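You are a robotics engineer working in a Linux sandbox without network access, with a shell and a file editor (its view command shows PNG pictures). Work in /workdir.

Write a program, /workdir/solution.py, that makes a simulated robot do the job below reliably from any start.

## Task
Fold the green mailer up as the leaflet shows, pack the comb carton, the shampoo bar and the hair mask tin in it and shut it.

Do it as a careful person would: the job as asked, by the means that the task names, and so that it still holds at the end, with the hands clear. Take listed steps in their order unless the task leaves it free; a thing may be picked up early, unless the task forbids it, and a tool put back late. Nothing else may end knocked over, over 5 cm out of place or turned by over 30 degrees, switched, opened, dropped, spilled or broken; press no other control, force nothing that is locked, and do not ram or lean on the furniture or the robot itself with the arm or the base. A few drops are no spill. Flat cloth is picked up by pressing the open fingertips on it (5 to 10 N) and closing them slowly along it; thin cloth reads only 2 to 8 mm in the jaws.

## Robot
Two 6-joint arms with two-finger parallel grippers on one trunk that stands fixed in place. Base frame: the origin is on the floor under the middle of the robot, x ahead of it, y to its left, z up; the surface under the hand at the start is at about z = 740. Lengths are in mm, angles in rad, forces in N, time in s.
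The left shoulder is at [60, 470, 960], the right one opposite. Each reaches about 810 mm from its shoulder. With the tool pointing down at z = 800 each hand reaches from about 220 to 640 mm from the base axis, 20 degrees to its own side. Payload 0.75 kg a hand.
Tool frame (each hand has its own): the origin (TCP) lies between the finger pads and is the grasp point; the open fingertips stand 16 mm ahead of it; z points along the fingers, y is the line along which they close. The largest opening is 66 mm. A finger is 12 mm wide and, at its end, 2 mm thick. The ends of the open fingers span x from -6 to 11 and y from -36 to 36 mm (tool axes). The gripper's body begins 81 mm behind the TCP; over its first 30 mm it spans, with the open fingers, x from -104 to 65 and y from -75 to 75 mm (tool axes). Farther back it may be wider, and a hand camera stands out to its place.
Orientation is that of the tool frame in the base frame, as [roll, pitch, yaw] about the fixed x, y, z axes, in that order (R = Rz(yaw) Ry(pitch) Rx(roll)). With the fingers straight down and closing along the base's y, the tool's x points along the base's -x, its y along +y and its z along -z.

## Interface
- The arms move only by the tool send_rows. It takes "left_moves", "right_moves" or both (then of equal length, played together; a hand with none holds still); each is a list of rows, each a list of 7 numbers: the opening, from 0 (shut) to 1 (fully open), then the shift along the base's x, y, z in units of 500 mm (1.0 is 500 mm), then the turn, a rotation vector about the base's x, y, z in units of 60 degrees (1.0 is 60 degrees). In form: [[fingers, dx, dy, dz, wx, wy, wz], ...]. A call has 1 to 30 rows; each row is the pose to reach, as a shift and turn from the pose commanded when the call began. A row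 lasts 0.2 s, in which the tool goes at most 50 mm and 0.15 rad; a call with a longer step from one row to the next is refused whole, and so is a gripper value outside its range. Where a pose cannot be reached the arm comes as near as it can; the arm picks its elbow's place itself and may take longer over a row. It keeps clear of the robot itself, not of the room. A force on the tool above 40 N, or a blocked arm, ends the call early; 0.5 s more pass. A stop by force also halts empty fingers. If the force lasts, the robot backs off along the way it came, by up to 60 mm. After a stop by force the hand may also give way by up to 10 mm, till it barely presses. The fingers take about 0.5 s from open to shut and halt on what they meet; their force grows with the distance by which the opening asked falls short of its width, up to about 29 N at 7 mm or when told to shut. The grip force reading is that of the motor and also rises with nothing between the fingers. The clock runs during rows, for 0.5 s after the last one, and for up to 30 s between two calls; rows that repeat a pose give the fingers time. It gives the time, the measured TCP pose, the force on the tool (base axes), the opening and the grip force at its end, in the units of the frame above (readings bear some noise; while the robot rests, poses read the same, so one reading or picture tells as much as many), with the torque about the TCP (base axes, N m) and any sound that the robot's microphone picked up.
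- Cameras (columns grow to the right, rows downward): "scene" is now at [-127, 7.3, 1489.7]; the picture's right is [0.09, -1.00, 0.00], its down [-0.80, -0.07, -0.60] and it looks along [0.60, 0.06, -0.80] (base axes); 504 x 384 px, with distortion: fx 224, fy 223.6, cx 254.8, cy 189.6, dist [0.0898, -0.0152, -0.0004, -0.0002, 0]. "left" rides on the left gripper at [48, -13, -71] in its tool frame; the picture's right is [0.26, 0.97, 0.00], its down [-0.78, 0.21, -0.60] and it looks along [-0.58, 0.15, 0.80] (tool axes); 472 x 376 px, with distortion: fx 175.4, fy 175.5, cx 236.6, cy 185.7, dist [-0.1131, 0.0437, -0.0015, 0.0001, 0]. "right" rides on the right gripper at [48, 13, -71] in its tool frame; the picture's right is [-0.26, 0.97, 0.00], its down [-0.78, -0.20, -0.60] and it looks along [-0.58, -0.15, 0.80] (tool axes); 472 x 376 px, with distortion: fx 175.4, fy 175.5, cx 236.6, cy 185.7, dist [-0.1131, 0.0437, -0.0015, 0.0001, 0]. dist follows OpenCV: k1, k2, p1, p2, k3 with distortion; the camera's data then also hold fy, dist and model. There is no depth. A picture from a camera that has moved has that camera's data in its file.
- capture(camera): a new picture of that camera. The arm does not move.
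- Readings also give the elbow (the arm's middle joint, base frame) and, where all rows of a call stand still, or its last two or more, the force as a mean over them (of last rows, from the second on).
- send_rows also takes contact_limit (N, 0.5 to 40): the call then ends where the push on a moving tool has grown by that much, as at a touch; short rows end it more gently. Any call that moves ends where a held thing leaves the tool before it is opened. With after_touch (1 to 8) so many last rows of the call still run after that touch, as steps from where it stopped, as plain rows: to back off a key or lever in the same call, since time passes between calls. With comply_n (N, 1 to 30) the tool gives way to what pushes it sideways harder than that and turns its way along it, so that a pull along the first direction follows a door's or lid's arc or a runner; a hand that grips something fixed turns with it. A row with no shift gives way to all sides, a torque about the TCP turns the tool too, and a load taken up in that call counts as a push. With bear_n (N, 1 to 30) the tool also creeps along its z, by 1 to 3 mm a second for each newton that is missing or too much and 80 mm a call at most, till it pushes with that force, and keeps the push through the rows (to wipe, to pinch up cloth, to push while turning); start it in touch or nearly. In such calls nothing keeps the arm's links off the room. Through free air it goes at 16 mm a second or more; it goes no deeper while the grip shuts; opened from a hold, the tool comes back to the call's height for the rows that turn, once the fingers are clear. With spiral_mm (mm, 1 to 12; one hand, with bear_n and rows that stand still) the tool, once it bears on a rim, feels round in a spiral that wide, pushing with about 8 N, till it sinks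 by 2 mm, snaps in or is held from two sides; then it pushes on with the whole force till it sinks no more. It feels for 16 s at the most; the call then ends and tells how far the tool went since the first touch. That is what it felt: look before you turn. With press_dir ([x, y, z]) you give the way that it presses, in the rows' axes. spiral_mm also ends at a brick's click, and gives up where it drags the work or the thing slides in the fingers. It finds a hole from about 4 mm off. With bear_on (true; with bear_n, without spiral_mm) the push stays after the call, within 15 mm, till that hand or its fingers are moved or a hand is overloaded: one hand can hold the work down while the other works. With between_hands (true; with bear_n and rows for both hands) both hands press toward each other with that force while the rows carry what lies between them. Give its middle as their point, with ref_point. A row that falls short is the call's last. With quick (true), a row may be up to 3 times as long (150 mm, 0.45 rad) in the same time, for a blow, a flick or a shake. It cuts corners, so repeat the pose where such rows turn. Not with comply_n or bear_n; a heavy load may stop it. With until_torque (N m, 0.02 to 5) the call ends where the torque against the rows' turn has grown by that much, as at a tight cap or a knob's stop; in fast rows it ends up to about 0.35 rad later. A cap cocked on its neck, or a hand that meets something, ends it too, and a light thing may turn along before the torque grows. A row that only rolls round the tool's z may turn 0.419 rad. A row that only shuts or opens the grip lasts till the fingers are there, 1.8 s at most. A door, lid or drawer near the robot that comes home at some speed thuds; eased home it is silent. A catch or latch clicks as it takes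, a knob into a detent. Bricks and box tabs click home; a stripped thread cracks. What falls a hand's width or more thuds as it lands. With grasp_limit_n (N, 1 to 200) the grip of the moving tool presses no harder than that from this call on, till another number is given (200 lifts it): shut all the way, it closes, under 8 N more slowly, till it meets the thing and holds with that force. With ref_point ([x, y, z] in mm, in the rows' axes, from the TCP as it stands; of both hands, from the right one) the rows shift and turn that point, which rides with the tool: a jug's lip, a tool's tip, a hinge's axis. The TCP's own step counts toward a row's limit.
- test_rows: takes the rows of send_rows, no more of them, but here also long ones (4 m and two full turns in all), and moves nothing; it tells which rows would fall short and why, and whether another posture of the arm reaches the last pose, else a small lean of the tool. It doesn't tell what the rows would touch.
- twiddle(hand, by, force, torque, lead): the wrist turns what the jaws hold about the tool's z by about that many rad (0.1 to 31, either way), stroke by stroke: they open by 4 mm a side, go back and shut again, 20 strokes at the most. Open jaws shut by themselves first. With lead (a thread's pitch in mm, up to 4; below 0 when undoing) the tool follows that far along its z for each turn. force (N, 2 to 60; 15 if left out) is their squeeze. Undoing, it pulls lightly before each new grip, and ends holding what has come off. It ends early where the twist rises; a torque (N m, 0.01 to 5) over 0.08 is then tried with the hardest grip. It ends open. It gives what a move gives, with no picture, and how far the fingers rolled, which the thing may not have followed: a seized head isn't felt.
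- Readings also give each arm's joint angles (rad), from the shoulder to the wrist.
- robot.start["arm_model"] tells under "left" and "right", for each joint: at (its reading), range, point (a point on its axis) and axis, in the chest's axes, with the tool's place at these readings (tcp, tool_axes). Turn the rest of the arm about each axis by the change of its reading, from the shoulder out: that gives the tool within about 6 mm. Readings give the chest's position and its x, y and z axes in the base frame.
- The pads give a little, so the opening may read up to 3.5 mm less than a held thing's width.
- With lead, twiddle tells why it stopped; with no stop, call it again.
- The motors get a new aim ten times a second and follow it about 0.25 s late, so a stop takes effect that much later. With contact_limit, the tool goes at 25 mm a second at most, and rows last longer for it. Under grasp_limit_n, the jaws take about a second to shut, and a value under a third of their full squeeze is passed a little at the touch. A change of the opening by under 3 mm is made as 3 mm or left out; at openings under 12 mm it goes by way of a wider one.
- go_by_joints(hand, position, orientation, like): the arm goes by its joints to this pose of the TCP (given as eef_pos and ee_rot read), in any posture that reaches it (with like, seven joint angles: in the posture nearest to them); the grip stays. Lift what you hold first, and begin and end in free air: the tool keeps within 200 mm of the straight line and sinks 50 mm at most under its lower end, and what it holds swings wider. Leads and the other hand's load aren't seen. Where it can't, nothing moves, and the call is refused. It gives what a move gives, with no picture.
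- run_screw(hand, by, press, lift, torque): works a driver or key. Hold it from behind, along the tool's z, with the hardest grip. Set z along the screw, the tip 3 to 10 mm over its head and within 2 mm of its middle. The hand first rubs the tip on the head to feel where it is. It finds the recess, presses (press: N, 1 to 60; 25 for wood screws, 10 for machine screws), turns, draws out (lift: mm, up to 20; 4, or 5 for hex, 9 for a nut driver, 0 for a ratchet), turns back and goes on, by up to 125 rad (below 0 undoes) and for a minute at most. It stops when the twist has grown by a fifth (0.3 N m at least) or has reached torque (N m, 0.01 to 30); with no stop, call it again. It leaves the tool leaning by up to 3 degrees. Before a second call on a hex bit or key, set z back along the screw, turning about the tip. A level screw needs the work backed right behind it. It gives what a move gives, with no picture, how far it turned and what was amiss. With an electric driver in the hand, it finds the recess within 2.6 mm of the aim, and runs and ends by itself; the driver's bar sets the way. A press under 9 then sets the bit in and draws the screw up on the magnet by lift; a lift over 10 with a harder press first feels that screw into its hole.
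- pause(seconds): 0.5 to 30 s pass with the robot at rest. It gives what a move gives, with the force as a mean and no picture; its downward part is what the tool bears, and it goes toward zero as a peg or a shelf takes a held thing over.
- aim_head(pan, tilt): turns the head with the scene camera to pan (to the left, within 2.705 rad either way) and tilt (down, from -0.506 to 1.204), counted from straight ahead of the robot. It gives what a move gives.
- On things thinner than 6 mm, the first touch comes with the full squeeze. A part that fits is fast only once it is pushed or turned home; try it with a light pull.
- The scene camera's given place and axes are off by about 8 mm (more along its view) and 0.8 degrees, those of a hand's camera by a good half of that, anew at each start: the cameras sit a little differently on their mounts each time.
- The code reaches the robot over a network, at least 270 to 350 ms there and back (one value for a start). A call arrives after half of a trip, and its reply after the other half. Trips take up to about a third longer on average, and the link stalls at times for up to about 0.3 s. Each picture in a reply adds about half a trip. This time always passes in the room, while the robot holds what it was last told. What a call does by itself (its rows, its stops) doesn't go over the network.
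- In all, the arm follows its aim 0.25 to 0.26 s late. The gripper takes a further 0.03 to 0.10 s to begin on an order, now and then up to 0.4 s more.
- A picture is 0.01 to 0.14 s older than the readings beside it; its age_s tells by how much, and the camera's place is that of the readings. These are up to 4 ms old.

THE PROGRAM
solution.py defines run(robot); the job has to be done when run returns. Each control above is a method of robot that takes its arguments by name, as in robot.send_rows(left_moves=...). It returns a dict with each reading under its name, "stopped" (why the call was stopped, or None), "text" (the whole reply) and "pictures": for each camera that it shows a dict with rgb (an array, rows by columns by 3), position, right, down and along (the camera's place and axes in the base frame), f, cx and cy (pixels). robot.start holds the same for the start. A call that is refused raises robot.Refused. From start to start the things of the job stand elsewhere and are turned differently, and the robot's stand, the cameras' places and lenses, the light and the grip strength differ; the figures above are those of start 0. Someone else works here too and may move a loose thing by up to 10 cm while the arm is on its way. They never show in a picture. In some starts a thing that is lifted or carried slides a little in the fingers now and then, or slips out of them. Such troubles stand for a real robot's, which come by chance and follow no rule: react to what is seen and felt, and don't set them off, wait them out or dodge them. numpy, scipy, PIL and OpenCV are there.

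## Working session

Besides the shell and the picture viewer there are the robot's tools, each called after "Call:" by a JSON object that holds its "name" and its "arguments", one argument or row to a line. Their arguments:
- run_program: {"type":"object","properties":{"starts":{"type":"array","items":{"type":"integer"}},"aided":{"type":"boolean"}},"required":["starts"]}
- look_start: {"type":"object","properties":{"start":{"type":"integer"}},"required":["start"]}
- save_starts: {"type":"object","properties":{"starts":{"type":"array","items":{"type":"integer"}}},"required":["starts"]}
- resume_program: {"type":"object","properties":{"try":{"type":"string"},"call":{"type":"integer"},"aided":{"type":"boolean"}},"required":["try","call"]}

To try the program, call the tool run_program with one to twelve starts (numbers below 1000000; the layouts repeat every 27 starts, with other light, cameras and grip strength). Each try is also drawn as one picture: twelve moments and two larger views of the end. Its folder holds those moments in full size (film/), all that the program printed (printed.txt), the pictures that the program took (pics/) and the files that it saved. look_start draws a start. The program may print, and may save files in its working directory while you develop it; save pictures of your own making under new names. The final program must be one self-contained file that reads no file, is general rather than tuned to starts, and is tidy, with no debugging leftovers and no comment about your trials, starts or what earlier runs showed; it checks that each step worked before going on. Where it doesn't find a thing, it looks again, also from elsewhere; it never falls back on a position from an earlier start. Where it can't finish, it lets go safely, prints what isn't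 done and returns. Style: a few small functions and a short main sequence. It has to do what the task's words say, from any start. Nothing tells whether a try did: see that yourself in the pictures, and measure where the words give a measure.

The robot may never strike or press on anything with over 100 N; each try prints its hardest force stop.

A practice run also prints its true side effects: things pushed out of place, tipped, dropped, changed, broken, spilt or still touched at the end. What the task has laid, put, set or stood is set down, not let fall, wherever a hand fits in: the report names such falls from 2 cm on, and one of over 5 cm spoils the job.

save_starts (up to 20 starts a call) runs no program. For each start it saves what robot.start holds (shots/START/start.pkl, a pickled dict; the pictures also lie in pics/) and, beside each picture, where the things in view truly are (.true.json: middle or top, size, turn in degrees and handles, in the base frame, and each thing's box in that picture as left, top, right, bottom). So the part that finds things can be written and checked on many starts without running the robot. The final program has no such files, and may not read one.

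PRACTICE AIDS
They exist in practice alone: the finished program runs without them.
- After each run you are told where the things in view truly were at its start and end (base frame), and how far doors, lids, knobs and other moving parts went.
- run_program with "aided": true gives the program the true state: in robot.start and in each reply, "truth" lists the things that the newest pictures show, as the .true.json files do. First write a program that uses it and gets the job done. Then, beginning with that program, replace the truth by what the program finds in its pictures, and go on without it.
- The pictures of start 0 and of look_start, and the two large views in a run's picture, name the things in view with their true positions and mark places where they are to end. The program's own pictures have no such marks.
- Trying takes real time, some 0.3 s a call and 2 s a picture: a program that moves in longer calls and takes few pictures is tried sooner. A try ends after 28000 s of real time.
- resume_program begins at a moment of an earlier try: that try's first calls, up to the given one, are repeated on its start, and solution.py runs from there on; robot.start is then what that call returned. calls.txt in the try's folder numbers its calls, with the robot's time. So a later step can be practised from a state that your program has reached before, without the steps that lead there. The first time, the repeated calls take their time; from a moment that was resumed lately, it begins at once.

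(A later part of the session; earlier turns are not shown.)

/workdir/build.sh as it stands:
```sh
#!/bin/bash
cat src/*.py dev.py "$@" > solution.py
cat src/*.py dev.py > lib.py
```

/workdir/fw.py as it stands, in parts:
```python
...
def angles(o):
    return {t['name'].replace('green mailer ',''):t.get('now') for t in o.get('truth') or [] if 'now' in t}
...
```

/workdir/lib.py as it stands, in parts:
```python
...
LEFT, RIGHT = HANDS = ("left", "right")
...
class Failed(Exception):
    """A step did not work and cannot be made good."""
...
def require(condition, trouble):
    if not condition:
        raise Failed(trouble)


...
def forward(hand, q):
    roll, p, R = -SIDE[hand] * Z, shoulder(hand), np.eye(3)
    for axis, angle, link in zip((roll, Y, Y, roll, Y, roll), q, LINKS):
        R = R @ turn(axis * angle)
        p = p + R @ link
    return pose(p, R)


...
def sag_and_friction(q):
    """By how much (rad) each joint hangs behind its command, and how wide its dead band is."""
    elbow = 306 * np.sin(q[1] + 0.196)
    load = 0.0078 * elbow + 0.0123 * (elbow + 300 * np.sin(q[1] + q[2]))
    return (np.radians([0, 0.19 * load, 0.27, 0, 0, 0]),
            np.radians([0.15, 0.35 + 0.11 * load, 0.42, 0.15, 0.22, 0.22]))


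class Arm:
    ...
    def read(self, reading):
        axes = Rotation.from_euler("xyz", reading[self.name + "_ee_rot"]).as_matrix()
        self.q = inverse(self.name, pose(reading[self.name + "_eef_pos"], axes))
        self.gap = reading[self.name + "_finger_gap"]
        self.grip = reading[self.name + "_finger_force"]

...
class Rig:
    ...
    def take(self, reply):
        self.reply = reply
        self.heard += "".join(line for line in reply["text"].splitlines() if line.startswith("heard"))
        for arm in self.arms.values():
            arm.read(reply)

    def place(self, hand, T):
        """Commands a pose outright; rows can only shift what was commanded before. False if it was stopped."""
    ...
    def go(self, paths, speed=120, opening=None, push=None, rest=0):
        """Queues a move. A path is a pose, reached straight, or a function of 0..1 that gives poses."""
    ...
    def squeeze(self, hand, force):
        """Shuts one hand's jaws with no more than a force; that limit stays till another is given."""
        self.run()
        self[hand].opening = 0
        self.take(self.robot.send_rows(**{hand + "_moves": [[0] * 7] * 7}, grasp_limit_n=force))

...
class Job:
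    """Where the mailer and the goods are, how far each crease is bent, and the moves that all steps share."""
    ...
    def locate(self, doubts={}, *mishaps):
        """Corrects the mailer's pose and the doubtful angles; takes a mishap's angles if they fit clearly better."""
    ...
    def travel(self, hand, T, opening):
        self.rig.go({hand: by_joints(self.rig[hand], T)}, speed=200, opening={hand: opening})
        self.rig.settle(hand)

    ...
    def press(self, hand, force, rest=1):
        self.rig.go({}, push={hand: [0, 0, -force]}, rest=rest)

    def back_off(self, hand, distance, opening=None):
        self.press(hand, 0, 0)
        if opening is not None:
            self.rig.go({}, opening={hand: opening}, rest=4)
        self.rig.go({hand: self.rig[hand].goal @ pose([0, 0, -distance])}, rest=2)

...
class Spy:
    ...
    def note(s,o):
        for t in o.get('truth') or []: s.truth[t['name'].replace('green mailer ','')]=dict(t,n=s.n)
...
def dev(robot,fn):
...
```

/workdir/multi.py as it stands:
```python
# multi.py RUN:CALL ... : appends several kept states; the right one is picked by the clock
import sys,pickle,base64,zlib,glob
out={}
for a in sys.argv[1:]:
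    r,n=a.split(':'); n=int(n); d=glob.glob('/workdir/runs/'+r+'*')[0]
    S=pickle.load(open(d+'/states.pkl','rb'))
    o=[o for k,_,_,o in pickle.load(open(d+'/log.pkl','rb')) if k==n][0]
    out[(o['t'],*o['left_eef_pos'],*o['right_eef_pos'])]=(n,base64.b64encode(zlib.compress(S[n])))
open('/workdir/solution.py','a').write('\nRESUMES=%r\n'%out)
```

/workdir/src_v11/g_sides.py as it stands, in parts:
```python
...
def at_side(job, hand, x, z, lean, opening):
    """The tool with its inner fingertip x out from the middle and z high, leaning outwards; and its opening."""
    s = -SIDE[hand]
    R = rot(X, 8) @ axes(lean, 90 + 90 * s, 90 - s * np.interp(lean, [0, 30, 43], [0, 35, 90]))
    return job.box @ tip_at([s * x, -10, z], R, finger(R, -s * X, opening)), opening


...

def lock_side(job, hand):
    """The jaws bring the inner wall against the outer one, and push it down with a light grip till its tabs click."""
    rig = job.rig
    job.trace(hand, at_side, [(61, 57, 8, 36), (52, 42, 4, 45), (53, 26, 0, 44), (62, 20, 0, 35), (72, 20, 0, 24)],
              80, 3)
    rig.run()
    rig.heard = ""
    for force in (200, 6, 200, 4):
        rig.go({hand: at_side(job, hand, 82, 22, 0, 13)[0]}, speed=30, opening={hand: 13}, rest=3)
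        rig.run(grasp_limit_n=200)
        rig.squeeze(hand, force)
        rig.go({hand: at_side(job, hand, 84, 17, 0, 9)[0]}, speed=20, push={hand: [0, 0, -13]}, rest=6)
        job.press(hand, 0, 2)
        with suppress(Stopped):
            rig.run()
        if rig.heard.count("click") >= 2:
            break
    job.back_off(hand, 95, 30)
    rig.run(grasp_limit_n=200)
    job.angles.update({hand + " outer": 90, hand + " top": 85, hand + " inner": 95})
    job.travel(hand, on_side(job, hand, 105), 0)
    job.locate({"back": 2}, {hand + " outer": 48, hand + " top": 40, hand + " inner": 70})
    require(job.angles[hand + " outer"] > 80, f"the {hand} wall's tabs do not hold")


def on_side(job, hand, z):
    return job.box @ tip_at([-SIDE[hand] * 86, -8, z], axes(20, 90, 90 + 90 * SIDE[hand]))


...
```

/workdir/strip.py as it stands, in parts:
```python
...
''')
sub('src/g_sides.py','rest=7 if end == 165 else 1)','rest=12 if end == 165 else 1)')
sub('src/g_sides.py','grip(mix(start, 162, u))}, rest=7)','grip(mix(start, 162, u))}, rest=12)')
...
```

Call:
{"name": "resume_program", "arguments": {
  "try": "143_start374",
  "call": 222,
  "aided": true
}}

```text
start 374: the program ran to its end; ended at 662 s after 20 calls; force stops 0; side effects: order box right side is still touched; order box right inner is still touched; order box left side is still touched; order box left inner is still touched; picture: runs/145_start374/film.png
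truly, at the start (base frame, mm): green mailer middle [327.0, -110.0, 741.0], turned -129.0 degrees; comb carton middle [572.0, 154.0, 748.0], turned -85.0 degrees; green mailer inside top [330.0, -113.0, 743.0], turned -129.0 degrees; shampoo bar middle [420.0, 163.0, 750.0], turned 152.0 degrees; hair mask tin middle [317.0, 179.0, 749.0], turned -165.0 degrees; green mailer left front ear middle [328.0, 39.0, 741.0], turned to -0.0 degrees (shut 90.0, open 0.0); green mailer left inner wall middle [457.0, 49.0, 741.0], turned to 0.0 degrees (shut 90.0, open 0.0); green mailer left wall top middle [433.0, 20.0, 741.0], turned to 0.0 degrees (shut 90.0, open 0.0); green mailer back wall middle [400.0, -170.0, 741.0], turned to -0.0 degrees (shut 90.0, open 0.0); green mailer right outer wall middle [245.0, -210.0, 741.0], turned to -0.0 degrees (shut 90.0, open 0.0); green mailer left outer wall middle [408.0, -10.0, 741.0], turned to -0.0 degrees (shut 90.0, open 0.0); green mailer front wall middle [254.0, -51.0, 741.0], turned to 0.0 degrees (shut 90.0, open 0.0); green mailer right back ear middle [325.0, -259.0, 741.0], turned to 0.0 degrees (shut 90.0, open 0.0); green mailer right front ear middle [181.0, -142.0, 741.0], turned to -0.0 degrees (shut 90.0, open 0.0); green mailer right wall top middle [220.0, -240.0, 741.0], turned to 0.0 degrees (shut 90.0, open 0.0); green mailer left back ear middle [472.0, -79.0, 741.0], turned to 0.0 degrees (shut 90.0, open 0.0)
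truly, at the end (base frame, mm): green mailer middle [393.0, 24.0, 742.0], turned -77.0 degrees; comb carton middle [321.0, -773.0, 748.0], turned -159.0 degrees; green mailer inside top [397.0, 25.0, 744.0], turned -77.0 degrees; shampoo bar middle [324.0, -641.0, 750.0], turned 60.0 degrees; hair mask tin middle [442.0, -644.0, 749.0], turned 76.0 degrees; green mailer left front ear middle [341.0, 105.0, 775.0], turned to 89.6 degrees (shut 90.0, open 0.0); green mailer right inner wall middle [413.0, -60.0, 780.0], turned to 100.1 degrees (shut 90.0, open 0.0); green mailer right outer wall middle [414.0, -66.0, 778.0], turned to 89.7 degrees (shut 90.0, open 0.0); green mailer right front ear middle [382.0, -70.0, 776.0], turned to 89.5 degrees (shut 90.0, open 0.0); green mailer left outer wall middle [372.0, 115.0, 777.0], turned to 90.1 degrees (shut 90.0, open 0.0); green mailer left inner wall middle [373.0, 109.0, 779.0], turned to 98.7 degrees (shut 90.0, open 0.0); green mailer right wall top middle [414.0, -63.0, 814.0], turned to 80.2 degrees (shut 90.0, open 0.0); green mailer left wall top middle [373.0, 112.0, 813.0], turned to 81.7 degrees (shut 90.0, open 0.0); green mailer right back ear middle [446.0, -56.0, 777.0], turned to 89.5 degrees (shut 90.0, open 0.0); green mailer left back ear middle [405.0, 120.0, 776.0], turned to 89.6 degrees (shut 90.0, open 0.0); green mailer front wall middle [336.0, 11.0, 777.0], turned to 90.8 degrees (shut 90.0, open 0.0)
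truly, parts that move: green mailer left front ear turns from 90 (shut) to 0 (open) degrees: -0 at the start, -68.2 to 127.6 on the way, 89.6 at the end; green mailer left inner wall turns from 90 (shut) to 0 (open) degrees: 0 at the start, 0 to 109.7 on the way, 98.7 at the end; green mailer left wall top turns from 90 (shut) to 0 (open) degrees: 0 at the start, 0 to 98.2 on the way, 81.7 at the end; green mailer back wall turns from 90 (shut) to 0 (open) degrees: -0 at the start, -0.3 to 92.4 on the way, 88.6 at the end; green mailer right outer wall turns from 90 (shut) to 0 (open) degrees: -0 at the start, -0 to 90.3 on the way, 89.7 at the end; green mailer left outer wall turns from 90 (shut) to 0 (open) degrees: -0 at the start, -0 to 90.3 on the way, 90.1 at the end; green mailer front wall turns from 90 (shut) to 0 (open) degrees: 0 at the start, 0 to 158.8 on the way, 90.8 at the end; green mailer right back ear turns from 90 (shut) to 0 (open) degrees: 0 at the start, 0 to 159.1 on the way, 89.5 at the end
```

```bash
cd /workdir; cut -c1-250 runs/145_start374/out.txt | sed 's/lfe[0-9]* //;s/rfe[0-9]* //;s/lbe[0-9]* //;s/rbe[0-9]* //'
```

```text
[212 639s] start box[394, 24, 745] -77 t2 | F90 B89 LO90 LT82 LI97 RO89 RT69 RI109 lw1 Ltab86.5/3.4 Rtab84.9/5.0 | l [-87 -15  21] e[-1  1 -1] F[0 0 2] g8 | r [ 89 -12  12] e[0 0 0] F[  0   1 -11] g11
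[215 643s]   open box[393, 24, 742] -77 t0 | F90 B89 LO89 LT82 LI98 RO89 RT69 RI109 rw-1 Ltab86.4/3.5 Rtab85.0/5.0 | l [-89 -14  21] e[-1  1 -1] F[ 0 -1  2] g8 | r [ 88 -10  23] e[0 0 1] F[11 16 -7] g13
[217 646s]   squeezed 200 box[393, 24, 742] -77 t1 | F90 B87 LO90 LT81 LI98 RO89 RT72 RI107 Ltab86.6/3.5 Rtab86.4/4.6 | l [-89 -14  21] e[-1  1 -1] F[1 0 2] g8 | r [ 88 -10  24] e[0 0 2] F[ 4  8 -2] g8
[219 649s]   pushed box[392, 23, 742] -77 t0 | F90 B87 LO89 LT81 LI98 RO90 RT73 RI106 Ltab86.5/3.6 Rtab86.5/4.5 | l [-89 -15  21] e[-1  0 -1] F[ 1 -1  1] g8 | r [ 88 -11  22] e[ 0 -1  5] F[-2  0 24] g8
[221 651s] attempt 200  box[393, 24, 743] -77 t1 | F90 B87 LO90 LT81 LI98 RO89 RT73 RI107 Ltab86.6/3.5 Rtab86.5/4.5 | l [-89 -14  21] e[-1  1 -1] F[0 0 3] g8 | r [88 -9 24] e[-1  1  7] F[-4 -7  0] g8
[223 653s]   open box[393, 24, 742] -77 t0 | F90 B87 LO89 LT81 LI98 RO89 RT75 RI103 Ltab86.5/3.5 Rtab85.3/4.3 | l [-89 -14  21] e[-1  1 -1] F[1 0 2] g8 | r [ 89 -10  24] e[0 0 2] F[ 3  4 -6] g13
[225 656s]   squeezed 6 box[392, 24, 742] -77 t0 | F90 B87 LO90 LT81 LI98 RO89 RT76 RI104 Ltab86.6/3.5 Rtab86.6/4.2 | l [-89 -14  21] e[-1  0 -1] F[-1  0  2] g8 | r [ 88 -10  25] e[0 0 3] F[2 4 0] g8
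[227 660s]   pushed box[392, 24, 742] -77 t0 | F90 B88 LO89 LT81 LI98 RO90 RT80 RI100 Ltab86.6/3.5 Rtab86.5/3.7 | l [-89 -15  21] e[-1  0 -1] F[0 0 0] g8 | r [ 88 -10  24] e[0 0 7] F[ 0  1 27] g8
[229 662s] attempt 6 heard: click, click box[393, 24, 742] -77 t0 | F90 B88 LO90 LT81 LI98 RO89 RT80 RI100 Ltab86.6/3.5 Rtab86.5/3.7 | l [-89 -14  21] e[-1  1 -1] F[ 0 -1  2] g8 | r [88 -9 25] e[-1  1  8] F[-7 -8 -1] g8
```

```bash
cd /workdir; python3 - <<'EOF'
s=open('src/g_sides.py').read()
a=s.index('def lock_side'); b=s.index('def on_side')
s=s[:a]+'''def push_tabs(job, hand):
    """The jaws squeeze the walls together, and push the inner one down with a light grip. Tells whether it clicked."""
    rig = job.rig
    for force in (200, 6, 200, 4, 200, 6):
        rig.go({hand: at_side(job, hand, 82, 22, 0, 13)[0]}, speed=30, opening={hand: 13}, rest=3)
        rig.run(grasp_limit_n=200)
        rig.squeeze(hand, force)
        rig.go({hand: at_side(job, hand, 84, 17, 0, 9)[0]}, speed=20, push={hand: [0, 0, -13]}, rest=6)
        job.press(hand, 0, 2)
        with suppress(Stopped):
            rig.run()
        if rig.heard.count("click") >= 2:
            return True
    return False


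def lock_side(job, hand):
    """Brings the inner wall against the outer one and its tabs into their slots; takes a new hold if it has to."""
    job.rig.heard = ""
    round_in = [(61, 57, 8, 36), (52, 42, 4, 45), (53, 26, 0, 44), (62, 20, 0, 35), (72, 20, 0, 24)]
    from_above = [(73.5, z, 0, 30) for z in (105, 105, 22)]
    for way in (round_in, from_above, from_above):
        job.trace(hand, at_side, way, 80, 3)
        job.rig.run()
        clicked = push_tabs(job, hand)
        job.back_off(hand, 95, 30)
        job.rig.run(grasp_limit_n=200)
        job.angles.update({hand + " outer": 90, hand + " top": 85, hand + " inner": 95})
        job.travel(hand, on_side(job, hand, 105), 0)
        job.locate({"back": 2}, {hand + " outer": 48, hand + " top": 40, hand + " inner": 70})
        require(job.angles[hand + " outer"] > 80, f"the {hand} wall's tabs do not hold")
        if clicked:
            return
    raise Failed(f"the {hand} wall's tabs do not click home")


'''+s[b:]
open('src/g_sides.py','w').write(s)
EOF
awk 'length>120' src/*.py
cat > e74.py <<'EOF'
_pt=push_tabs; N=[0]
def push_tabs(job,hand):
    N[0]+=1
    if N[0]==1: return False
    job.note('astride',RIGHT); r=_pt(job,hand); job.note('pushed %s'%r,RIGHT); return r
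def main(rig,j):
    rig.take(rig.robot.start); a=rig[RIGHT]; a.aim=a.q.copy(); a.opening=0; a.push=np.zeros(3)
    rig.place(RIGHT,forward(RIGHT,a.q-sag_and_friction(a.q)[0]))
    tr=Job.trace
    def trace(s,h,sh,keys,*k):
        if keys[0][0]!=61: tr(s,h,sh,keys,*k)
    Job.trace=trace
    lock_side(j,RIGHT); j.note('end',RIGHT,LEFT)
def run(robot): dev(robot,main)
EOF
./build.sh e74.py; python3 multi.py 144_start374:209; grep -A1 ">> lock_side left" runs/144_start374/out.txt
```

```text
>> lock_side left
KEPT at call 165
```

Call:
{"name": "resume_program", "arguments": {
  "try": "143_start374",
  "call": 222,
  "aided": true
}}

```text
start 374: the program ran to its end; ended at 698 s after 26 calls; force stops 0; side effects: order box left side is still touched; order box left inner is still touched; picture: runs/146_start374/film.png
truly, at the start (base frame, mm): green mailer middle [327.0, -110.0, 741.0], turned -129.0 degrees; comb carton middle [572.0, 154.0, 748.0], turned -85.0 degrees; green mailer inside top [330.0, -113.0, 743.0], turned -129.0 degrees; shampoo bar middle [420.0, 163.0, 750.0], turned 152.0 degrees; hair mask tin middle [317.0, 179.0, 749.0], turned -165.0 degrees; green mailer left front ear middle [328.0, 39.0, 741.0], turned to -0.0 degrees (shut 90.0, open 0.0); green mailer left inner wall middle [457.0, 49.0, 741.0], turned to 0.0 degrees (shut 90.0, open 0.0); green mailer left wall top middle [433.0, 20.0, 741.0], turned to 0.0 degrees (shut 90.0, open 0.0); green mailer back wall middle [400.0, -170.0, 741.0], turned to -0.0 degrees (shut 90.0, open 0.0); green mailer right outer wall middle [245.0, -210.0, 741.0], turned to -0.0 degrees (shut 90.0, open 0.0); green mailer left outer wall middle [408.0, -10.0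, 741.0], turned to -0.0 degrees (shut 90.0, open 0.0); green mailer front wall middle [254.0, -51.0, 741.0], turned to 0.0 degrees (shut 90.0, open 0.0); green mailer right back ear middle [325.0, -259.0, 741.0], turned to 0.0 degrees (shut 90.0, open 0.0); green mailer right front ear middle [181.0, -142.0, 741.0], turned to -0.0 degrees (shut 90.0, open 0.0); green mailer right wall top middle [220.0, -240.0, 741.0], turned to 0.0 degrees (shut 90.0, open 0.0); green mailer left back ear middle [472.0, -79.0, 741.0], turned to 0.0 degrees (shut 90.0, open 0.0)
truly, at the end (base frame, mm): green mailer middle [393.0, 25.0, 741.0], turned -77.0 degrees; comb carton middle [321.0, -773.0, 748.0], turned -159.0 degrees; green mailer inside top [397.0, 26.0, 743.0], turned -77.0 degrees; shampoo bar middle [324.0, -641.0, 750.0], turned 60.0 degrees; hair mask tin middle [442.0, -644.0, 749.0], turned 76.0 degrees; green mailer left outer wall middle [372.0, 116.0, 777.0], turned to 89.8 degrees (shut 90.0, open 0.0); green mailer left inner wall middle [374.0, 109.0, 778.0], turned to 98.2 degrees (shut 90.0, open 0.0); green mailer left wall top middle [373.0, 112.0, 813.0], turned to 82.2 degrees (shut 90.0, open 0.0); green mailer right wall top middle [413.0, -63.0, 813.0], turned to 80.1 degrees (shut 90.0, open 0.0); green mailer right lid wing middle [478.0, -67.0, 870.0], turned to -1.4 degrees (shut 90.0, open 0.0); green mailer right inner wall middle [412.0, -60.0, 779.0], turned to 99.2 degrees (shut 90.0, open 0.0); green mailer right outer wall middle [414.0, -66.0, 777.0], turned to 89.7 degrees (shut 90.0, open 0.0); green mailer right front ear middle [382.0, -70.0, 775.0], turned to 89.5 degrees (shut 90.0, open 0.0); green mailer front wall middle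 [336.0, 12.0, 777.0], turned to 90.7 degrees (shut 90.0, open 0.0); green mailer right back ear middle [445.0, -56.0, 776.0], turned to 89.5 degrees (shut 90.0, open 0.0); green mailer lid middle [453.0, 38.0, 870.0], turned to -1.0 degrees (shut 90.0, open 0.0)
truly, parts that move: green mailer left front ear turns from 90 (shut) to 0 (open) degrees: -0 at the start, -0 to 89.9 on the way, 89.6 at the end; green mailer left inner wall turns from 90 (shut) to 0 (open) degrees: 0 at the start, 0 to 98.6 on the way, 98.2 at the end; green mailer left wall top turns from 90 (shut) to 0 (open) degrees: 0 at the start, 0 to 82.6 on the way, 82.2 at the end; green mailer back wall turns from 90 (shut) to 0 (open) degrees: -0 at the start, -0 to 89 on the way, 89 at the end; green mailer right outer wall turns from 90 (shut) to 0 (open) degrees: -0 at the start, -0 to 90 on the way, 89.7 at the end; green mailer left outer wall turns from 90 (shut) to 0 (open) degrees: -0 at the start, -0 to 90.3 on the way, 89.8 at the end; green mailer front wall turns from 90 (shut) to 0 (open) degrees: 0 at the start, 0 to 90.9 on the way, 90.7 at the end; green mailer right back ear turns from 90 (shut) to 0 (open) degrees: 0 at the start, 0 to 89.6 on the way, 89.5 at the end
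```

```bash
cd /workdir; cut -c1-230 runs/146_start374/out.txt | sed 's/lfe[0-9]* //;s/rfe[0-9]* //;s/lbe[0-9]* //;s/rbe[0-9]* //'; cat > e75.py <<'EOF'
_pt=push_tabs; N=[0]
def push_tabs(job,hand):
    N[0]+=1; rig=job.rig
    if N[0]==1:
        rig.go({hand: at_side(job, hand, 82, 22, 0, 13)[0]}, speed=30, opening={hand: 13}, rest=3)
        rig.run(grasp_limit_n=200); rig.squeeze(hand, 200)
        rig.go({hand: at_side(job, hand, 84, 17, 0, 9)[0]}, speed=20, push={hand: [0, 0, -13]}, rest=6)
        job.press(hand, 0, 2); job.note('first '+rig.heard,hand)
        return False
    job.note('astride '+rig.heard,hand); r=_pt(job,hand); job.note('pushed %s'%r,hand); return r
def main(rig,j):
    lock_side(j,LEFT); j.note('end',RIGHT,LEFT)
def run(robot): dev(robot,main)
EOF
./build.sh e75.py; python3 multi.py 144_start374:165
```

```text
>> lock_side right
KEPT at call 210
   [214] moved [ 0.6 -1.3  0.9] fit0.56 err[-0.7 -0.   0.1] B 88(?) RO 90(90) RT 85(69) RI 95(109) ALT -0.17 RO49 RT42 RI72
[214 648s] lock_side box[393, 24, 742] -77 t0 | F90 LO89 LT81 LI98 RO89 RT69 RI109 lid-1 rw-1 Ltab86.4/3.5 Rtab84.6/5.0 | l [-88 -13  21] e[-1  1 -1] F[ 0 -1  2] g8 | r [ 86  -9 104] e[0 0 0] F[10 15 -3] g0
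[216 656s] astride box[393, 24, 741] -77 t0 | F90 B89 LO89 LT81 LI98 RO89 RT69 RI108 rw-1 Ltab86.6/3.5 Rtab84.4/5.0 | l [-88 -13  21] e[-1  1 -1] F[1 0 1] g8 | r [ 89 -10  22] e[1 0 0] F[1 2 5] g30
[229 687s] pushed True box[393, 25, 742] -77 t0 | F90 B89 LO90 LT82 LI98 RO89 RT80 RI100 Ltab86.6/3.4 Rtab86.5/3.7 | l [-89 -13  21] e[-2  1 -1] F[0 0 3] g8 | r [88 -8 23] e[0 2 6] F[-6 -9 -1] g9
   [233] moved [-0.7  0.2  0.3] fit0.55 err[-0.4 -0.   0.3] B 89(?) RO 90(90) RT 85(80) RI 95(99) ALT -0.19 RO48 RT40 RI70
[233 696s] lock_side box[393, 25, 741] -77 t0 | F90 LO89 LT82 LI98 RO89 RT80 RI99 lid-1 rw-1 Ltab86.6/3.5 Rtab85.3/3.7 | l [-88 -13  21] e[-2  1 -1] F[0 0 2] g8 | r [ 87 -10 105] e[0 0 0] F[ 8 13 -5] g0
[235 696s] end box[393, 25, 741] -77 t0 | F90 LO89 LT82 LI98 RO89 RT80 RI99 lid-1 rw-1 Ltab86.6/3.5 Rtab85.3/3.7 | l [-88 -13  21] e[-2  1 -1] F[0 0 2] g8 | r [ 87 -10 105] e[0 0 0] F[ 8 13 -5] g0
```

Call:
{"name": "resume_program", "arguments": {
  "try": "144_start374",
  "call": 165,
  "aided": true
}}

```text
start 374: the program ran to its end; ended at 522 s after 24 calls; force stops 0; side effects: order box right back ear is still touched; picture: runs/147_start374/film.png
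truly, at the start (base frame, mm): green mailer middle [327.0, -110.0, 741.0], turned -129.0 degrees; comb carton middle [572.0, 154.0, 748.0], turned -85.0 degrees; green mailer inside top [330.0, -113.0, 743.0], turned -129.0 degrees; shampoo bar middle [420.0, 163.0, 750.0], turned 152.0 degrees; hair mask tin middle [317.0, 179.0, 749.0], turned -165.0 degrees; green mailer left front ear middle [328.0, 39.0, 741.0], turned to -0.0 degrees (shut 90.0, open 0.0); green mailer left inner wall middle [457.0, 49.0, 741.0], turned to 0.0 degrees (shut 90.0, open 0.0); green mailer left wall top middle [433.0, 20.0, 741.0], turned to 0.0 degrees (shut 90.0, open 0.0); green mailer back wall middle [400.0, -170.0, 741.0], turned to -0.0 degrees (shut 90.0, open 0.0); green mailer right outer wall middle [245.0, -210.0, 741.0], turned to -0.0 degrees (shut 90.0, open 0.0); green mailer left outer wall middle [408.0, -10.0, 741.0], turned to -0.0 degrees (shut 90.0, open 0.0); green mailer front wall middle [254.0, -51.0, 741.0], turned to 0.0 degrees (shut 90.0, open 0.0); green mailer right back ear middle [325.0, -259.0, 741.0], turned to 0.0 degrees (shut 90.0, open 0.0); green mailer right front ear middle [181.0, -142.0, 741.0], turned to -0.0 degrees (shut 90.0, open 0.0); green mailer right wall top middle [220.0, -240.0, 741.0], turned to 0.0 degrees (shut 90.0, open 0.0); green mailer left back ear middle [472.0, -79.0, 741.0], turned to 0.0 degrees (shut 90.0, open 0.0)
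truly, at the end (base frame, mm): green mailer middle [378.0, -58.0, 741.0], turned -115.0 degrees; comb carton middle [323.0, -772.0, 748.0], turned -159.0 degrees; green mailer inside top [382.0, -60.0, 743.0], turned -115.0 degrees; shampoo bar middle [323.0, -641.0, 750.0], turned 60.0 degrees; hair mask tin middle [440.0, -643.0, 749.0], turned 75.0 degrees; green mailer right back ear middle [369.0, -151.0, 775.0], turned to 93.7 degrees (shut 90.0, open 0.0); green mailer right outer wall middle [323.0, -174.0, 742.0], turned to 0.6 degrees (shut 90.0, open 0.0); green mailer left wall top middle [417.0, 24.0, 813.0], turned to 81.8 degrees (shut 90.0, open 0.0); green mailer left lid wing middle [475.0, 16.0, 870.0], turned to 1.1 degrees (shut 90.0, open 0.0); green mailer left inner wall middle [415.0, 20.0, 779.0], turned to 97.6 degrees (shut 90.0, open 0.0); green mailer left front ear middle [386.0, 38.0, 776.0], turned to 89.5 degrees (shut 90.0, open 0.0); green mailer left outer wall middle [418.0, 27.0, 777.0], turned to 89.7 degrees (shut 90.0, open 0.0); green mailer right wall top middle [306.0, -209.0, 742.0], turned to 0.0 degrees (shut 90.0, open 0.0); green mailer right front ear middle [262.0, -126.0, 775.0], turned to -36.1 degrees (shut 90.0, open 0.0); green mailer left back ear middle [446.0, 10.0, 775.0], turned to 89.5 degrees (shut 90.0, open 0.0); green mailer back wall middle [431.0, -83.0, 777.0], turned to 91.1 degrees (shut 90.0, open 0.0)
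truly, parts that move: green mailer left front ear turns from 90 (shut) to 0 (open) degrees: -0 at the start, -59.8 to 122.7 on the way, 89.5 at the end; green mailer left inner wall turns from 90 (shut) to 0 (open) degrees: 0 at the start, 0 to 99.4 on the way, 97.6 at the end; green mailer left wall top turns from 90 (shut) to 0 (open) degrees: 0 at the start, 0 to 98.3 on the way, 81.8 at the end; green mailer back wall turns from 90 (shut) to 0 (open) degrees: -0 at the start, -0.5 to 92.4 on the way, 91.1 at the end; green mailer right outer wall turns from 90 (shut) to 0 (open) degrees: -0 at the start, -0 to 0.7 on the way, 0.6 at the end; green mailer left outer wall turns from 90 (shut) to 0 (open) degrees: -0 at the start, -0 to 90.3 on the way, 89.7 at the end; green mailer front wall turns from 90 (shut) to 0 (open) degrees: 0 at the start, 0 to 156.2 on the way, 88.1 at the end; green mailer right back ear turns from 90 (shut) to 0 (open) degrees: 0 at the start, 0 to 95.5 on the way, 93.7 at the end
```

```bash
cd /workdir; cut -c1-200 runs/147_start374/out.txt | sed 's/lfe[0-9]* //;s/rfe[-0-9]* //;s/lbe[0-9]* //;s/rbe[0-9]* //'; cat src/*.py > solution.py; python3 -c "import ast;ast.parse(open('solution.py').read())"; cp solution.py final_v6.py; rm -rf src_v12; cp -r src src_v12; diff final_v5.py final_v6.py | wc -l; grep -n -i "truth\|open(\|debug\|pickle" solution.py
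```

```text
>> lock_side left
KEPT at call 165
[173 487s] first heard: click, click box[377, -58, 743] -115 t1 | F88 B90 LO89 LT81 LI98 Ltab86.5/3.6 | l [-89  -7  27] e[ 0  3 10] F[-2  4  0] g8 | r [86 16  8] e[ 3 -1 -2] F
   [177] moved [-0.6 -1.3 -0.1] fit0.46 err[-1.8 -0.5  0.6] B 90(91) LO 90(90) LT 85(82) LI 95(98) ALT -0.06 LO49 LT42 LI72
[177 496s] lock_side box[377, -58, 741] -115 t0 | B91 LO89 LT81 LI97 lw1 Ltab85.4/3.6 | l [-86  -8 104] e[0 0 0] F[ 11 -15  -4] g0 | r [86 18  8] e[ 3 -1 -2] F[ 1 -1  6] g2
[179 504s] astride heard: click, click box[377, -58, 741] -115 t0 | F88 B91 LO89 LT81 LI97 Ltab85.4/3.6 | l [-89 -11  22] e[-1 -1  0] F[ 3 -2  5] g30 | r [86 18  8] e[ 3 -1 -2
[183 511s] pushed True box[378, -58, 742] -115 t0 | F88 B91 LO90 LT81 LI98 Ltab86.6/3.5 | l [-89 -10  22] e[0 0 5] F[ 2 -5 -4] g8 | r [86 18  8] e[ 3 -1 -2] F[0 0 6] g2
   [187] moved [-0.2  1.4 -0.5] fit0.49 err[-1.6 -0.   0.1] B 90(91) LO 90(90) LT 85(82) LI 95(98) ALT -0.07 LO48 LT40 LI70
[187 520s] lock_side box[378, -58, 741] -115 t0 | F88 B91 LO89 LT81 LI97 lw1 Ltab85.3/3.5 | l [-86 -12 104] e[0 0 0] F[ 12 -17  -3] g0 | r [87 17  8] e[ 3 -1 -2] F[ 0 -1  7] g2
[189 520s] end box[378, -58, 741] -115 t0 | F88 B91 LO89 LT81 LI97 lw1 Ltab85.3/3.5 | l [-86 -12 104] e[0 0 0] F[ 12 -17  -3] g0 | r [87 17  8] e[ 3 -1 -2] F[ 0 -1  7] g2
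45
```

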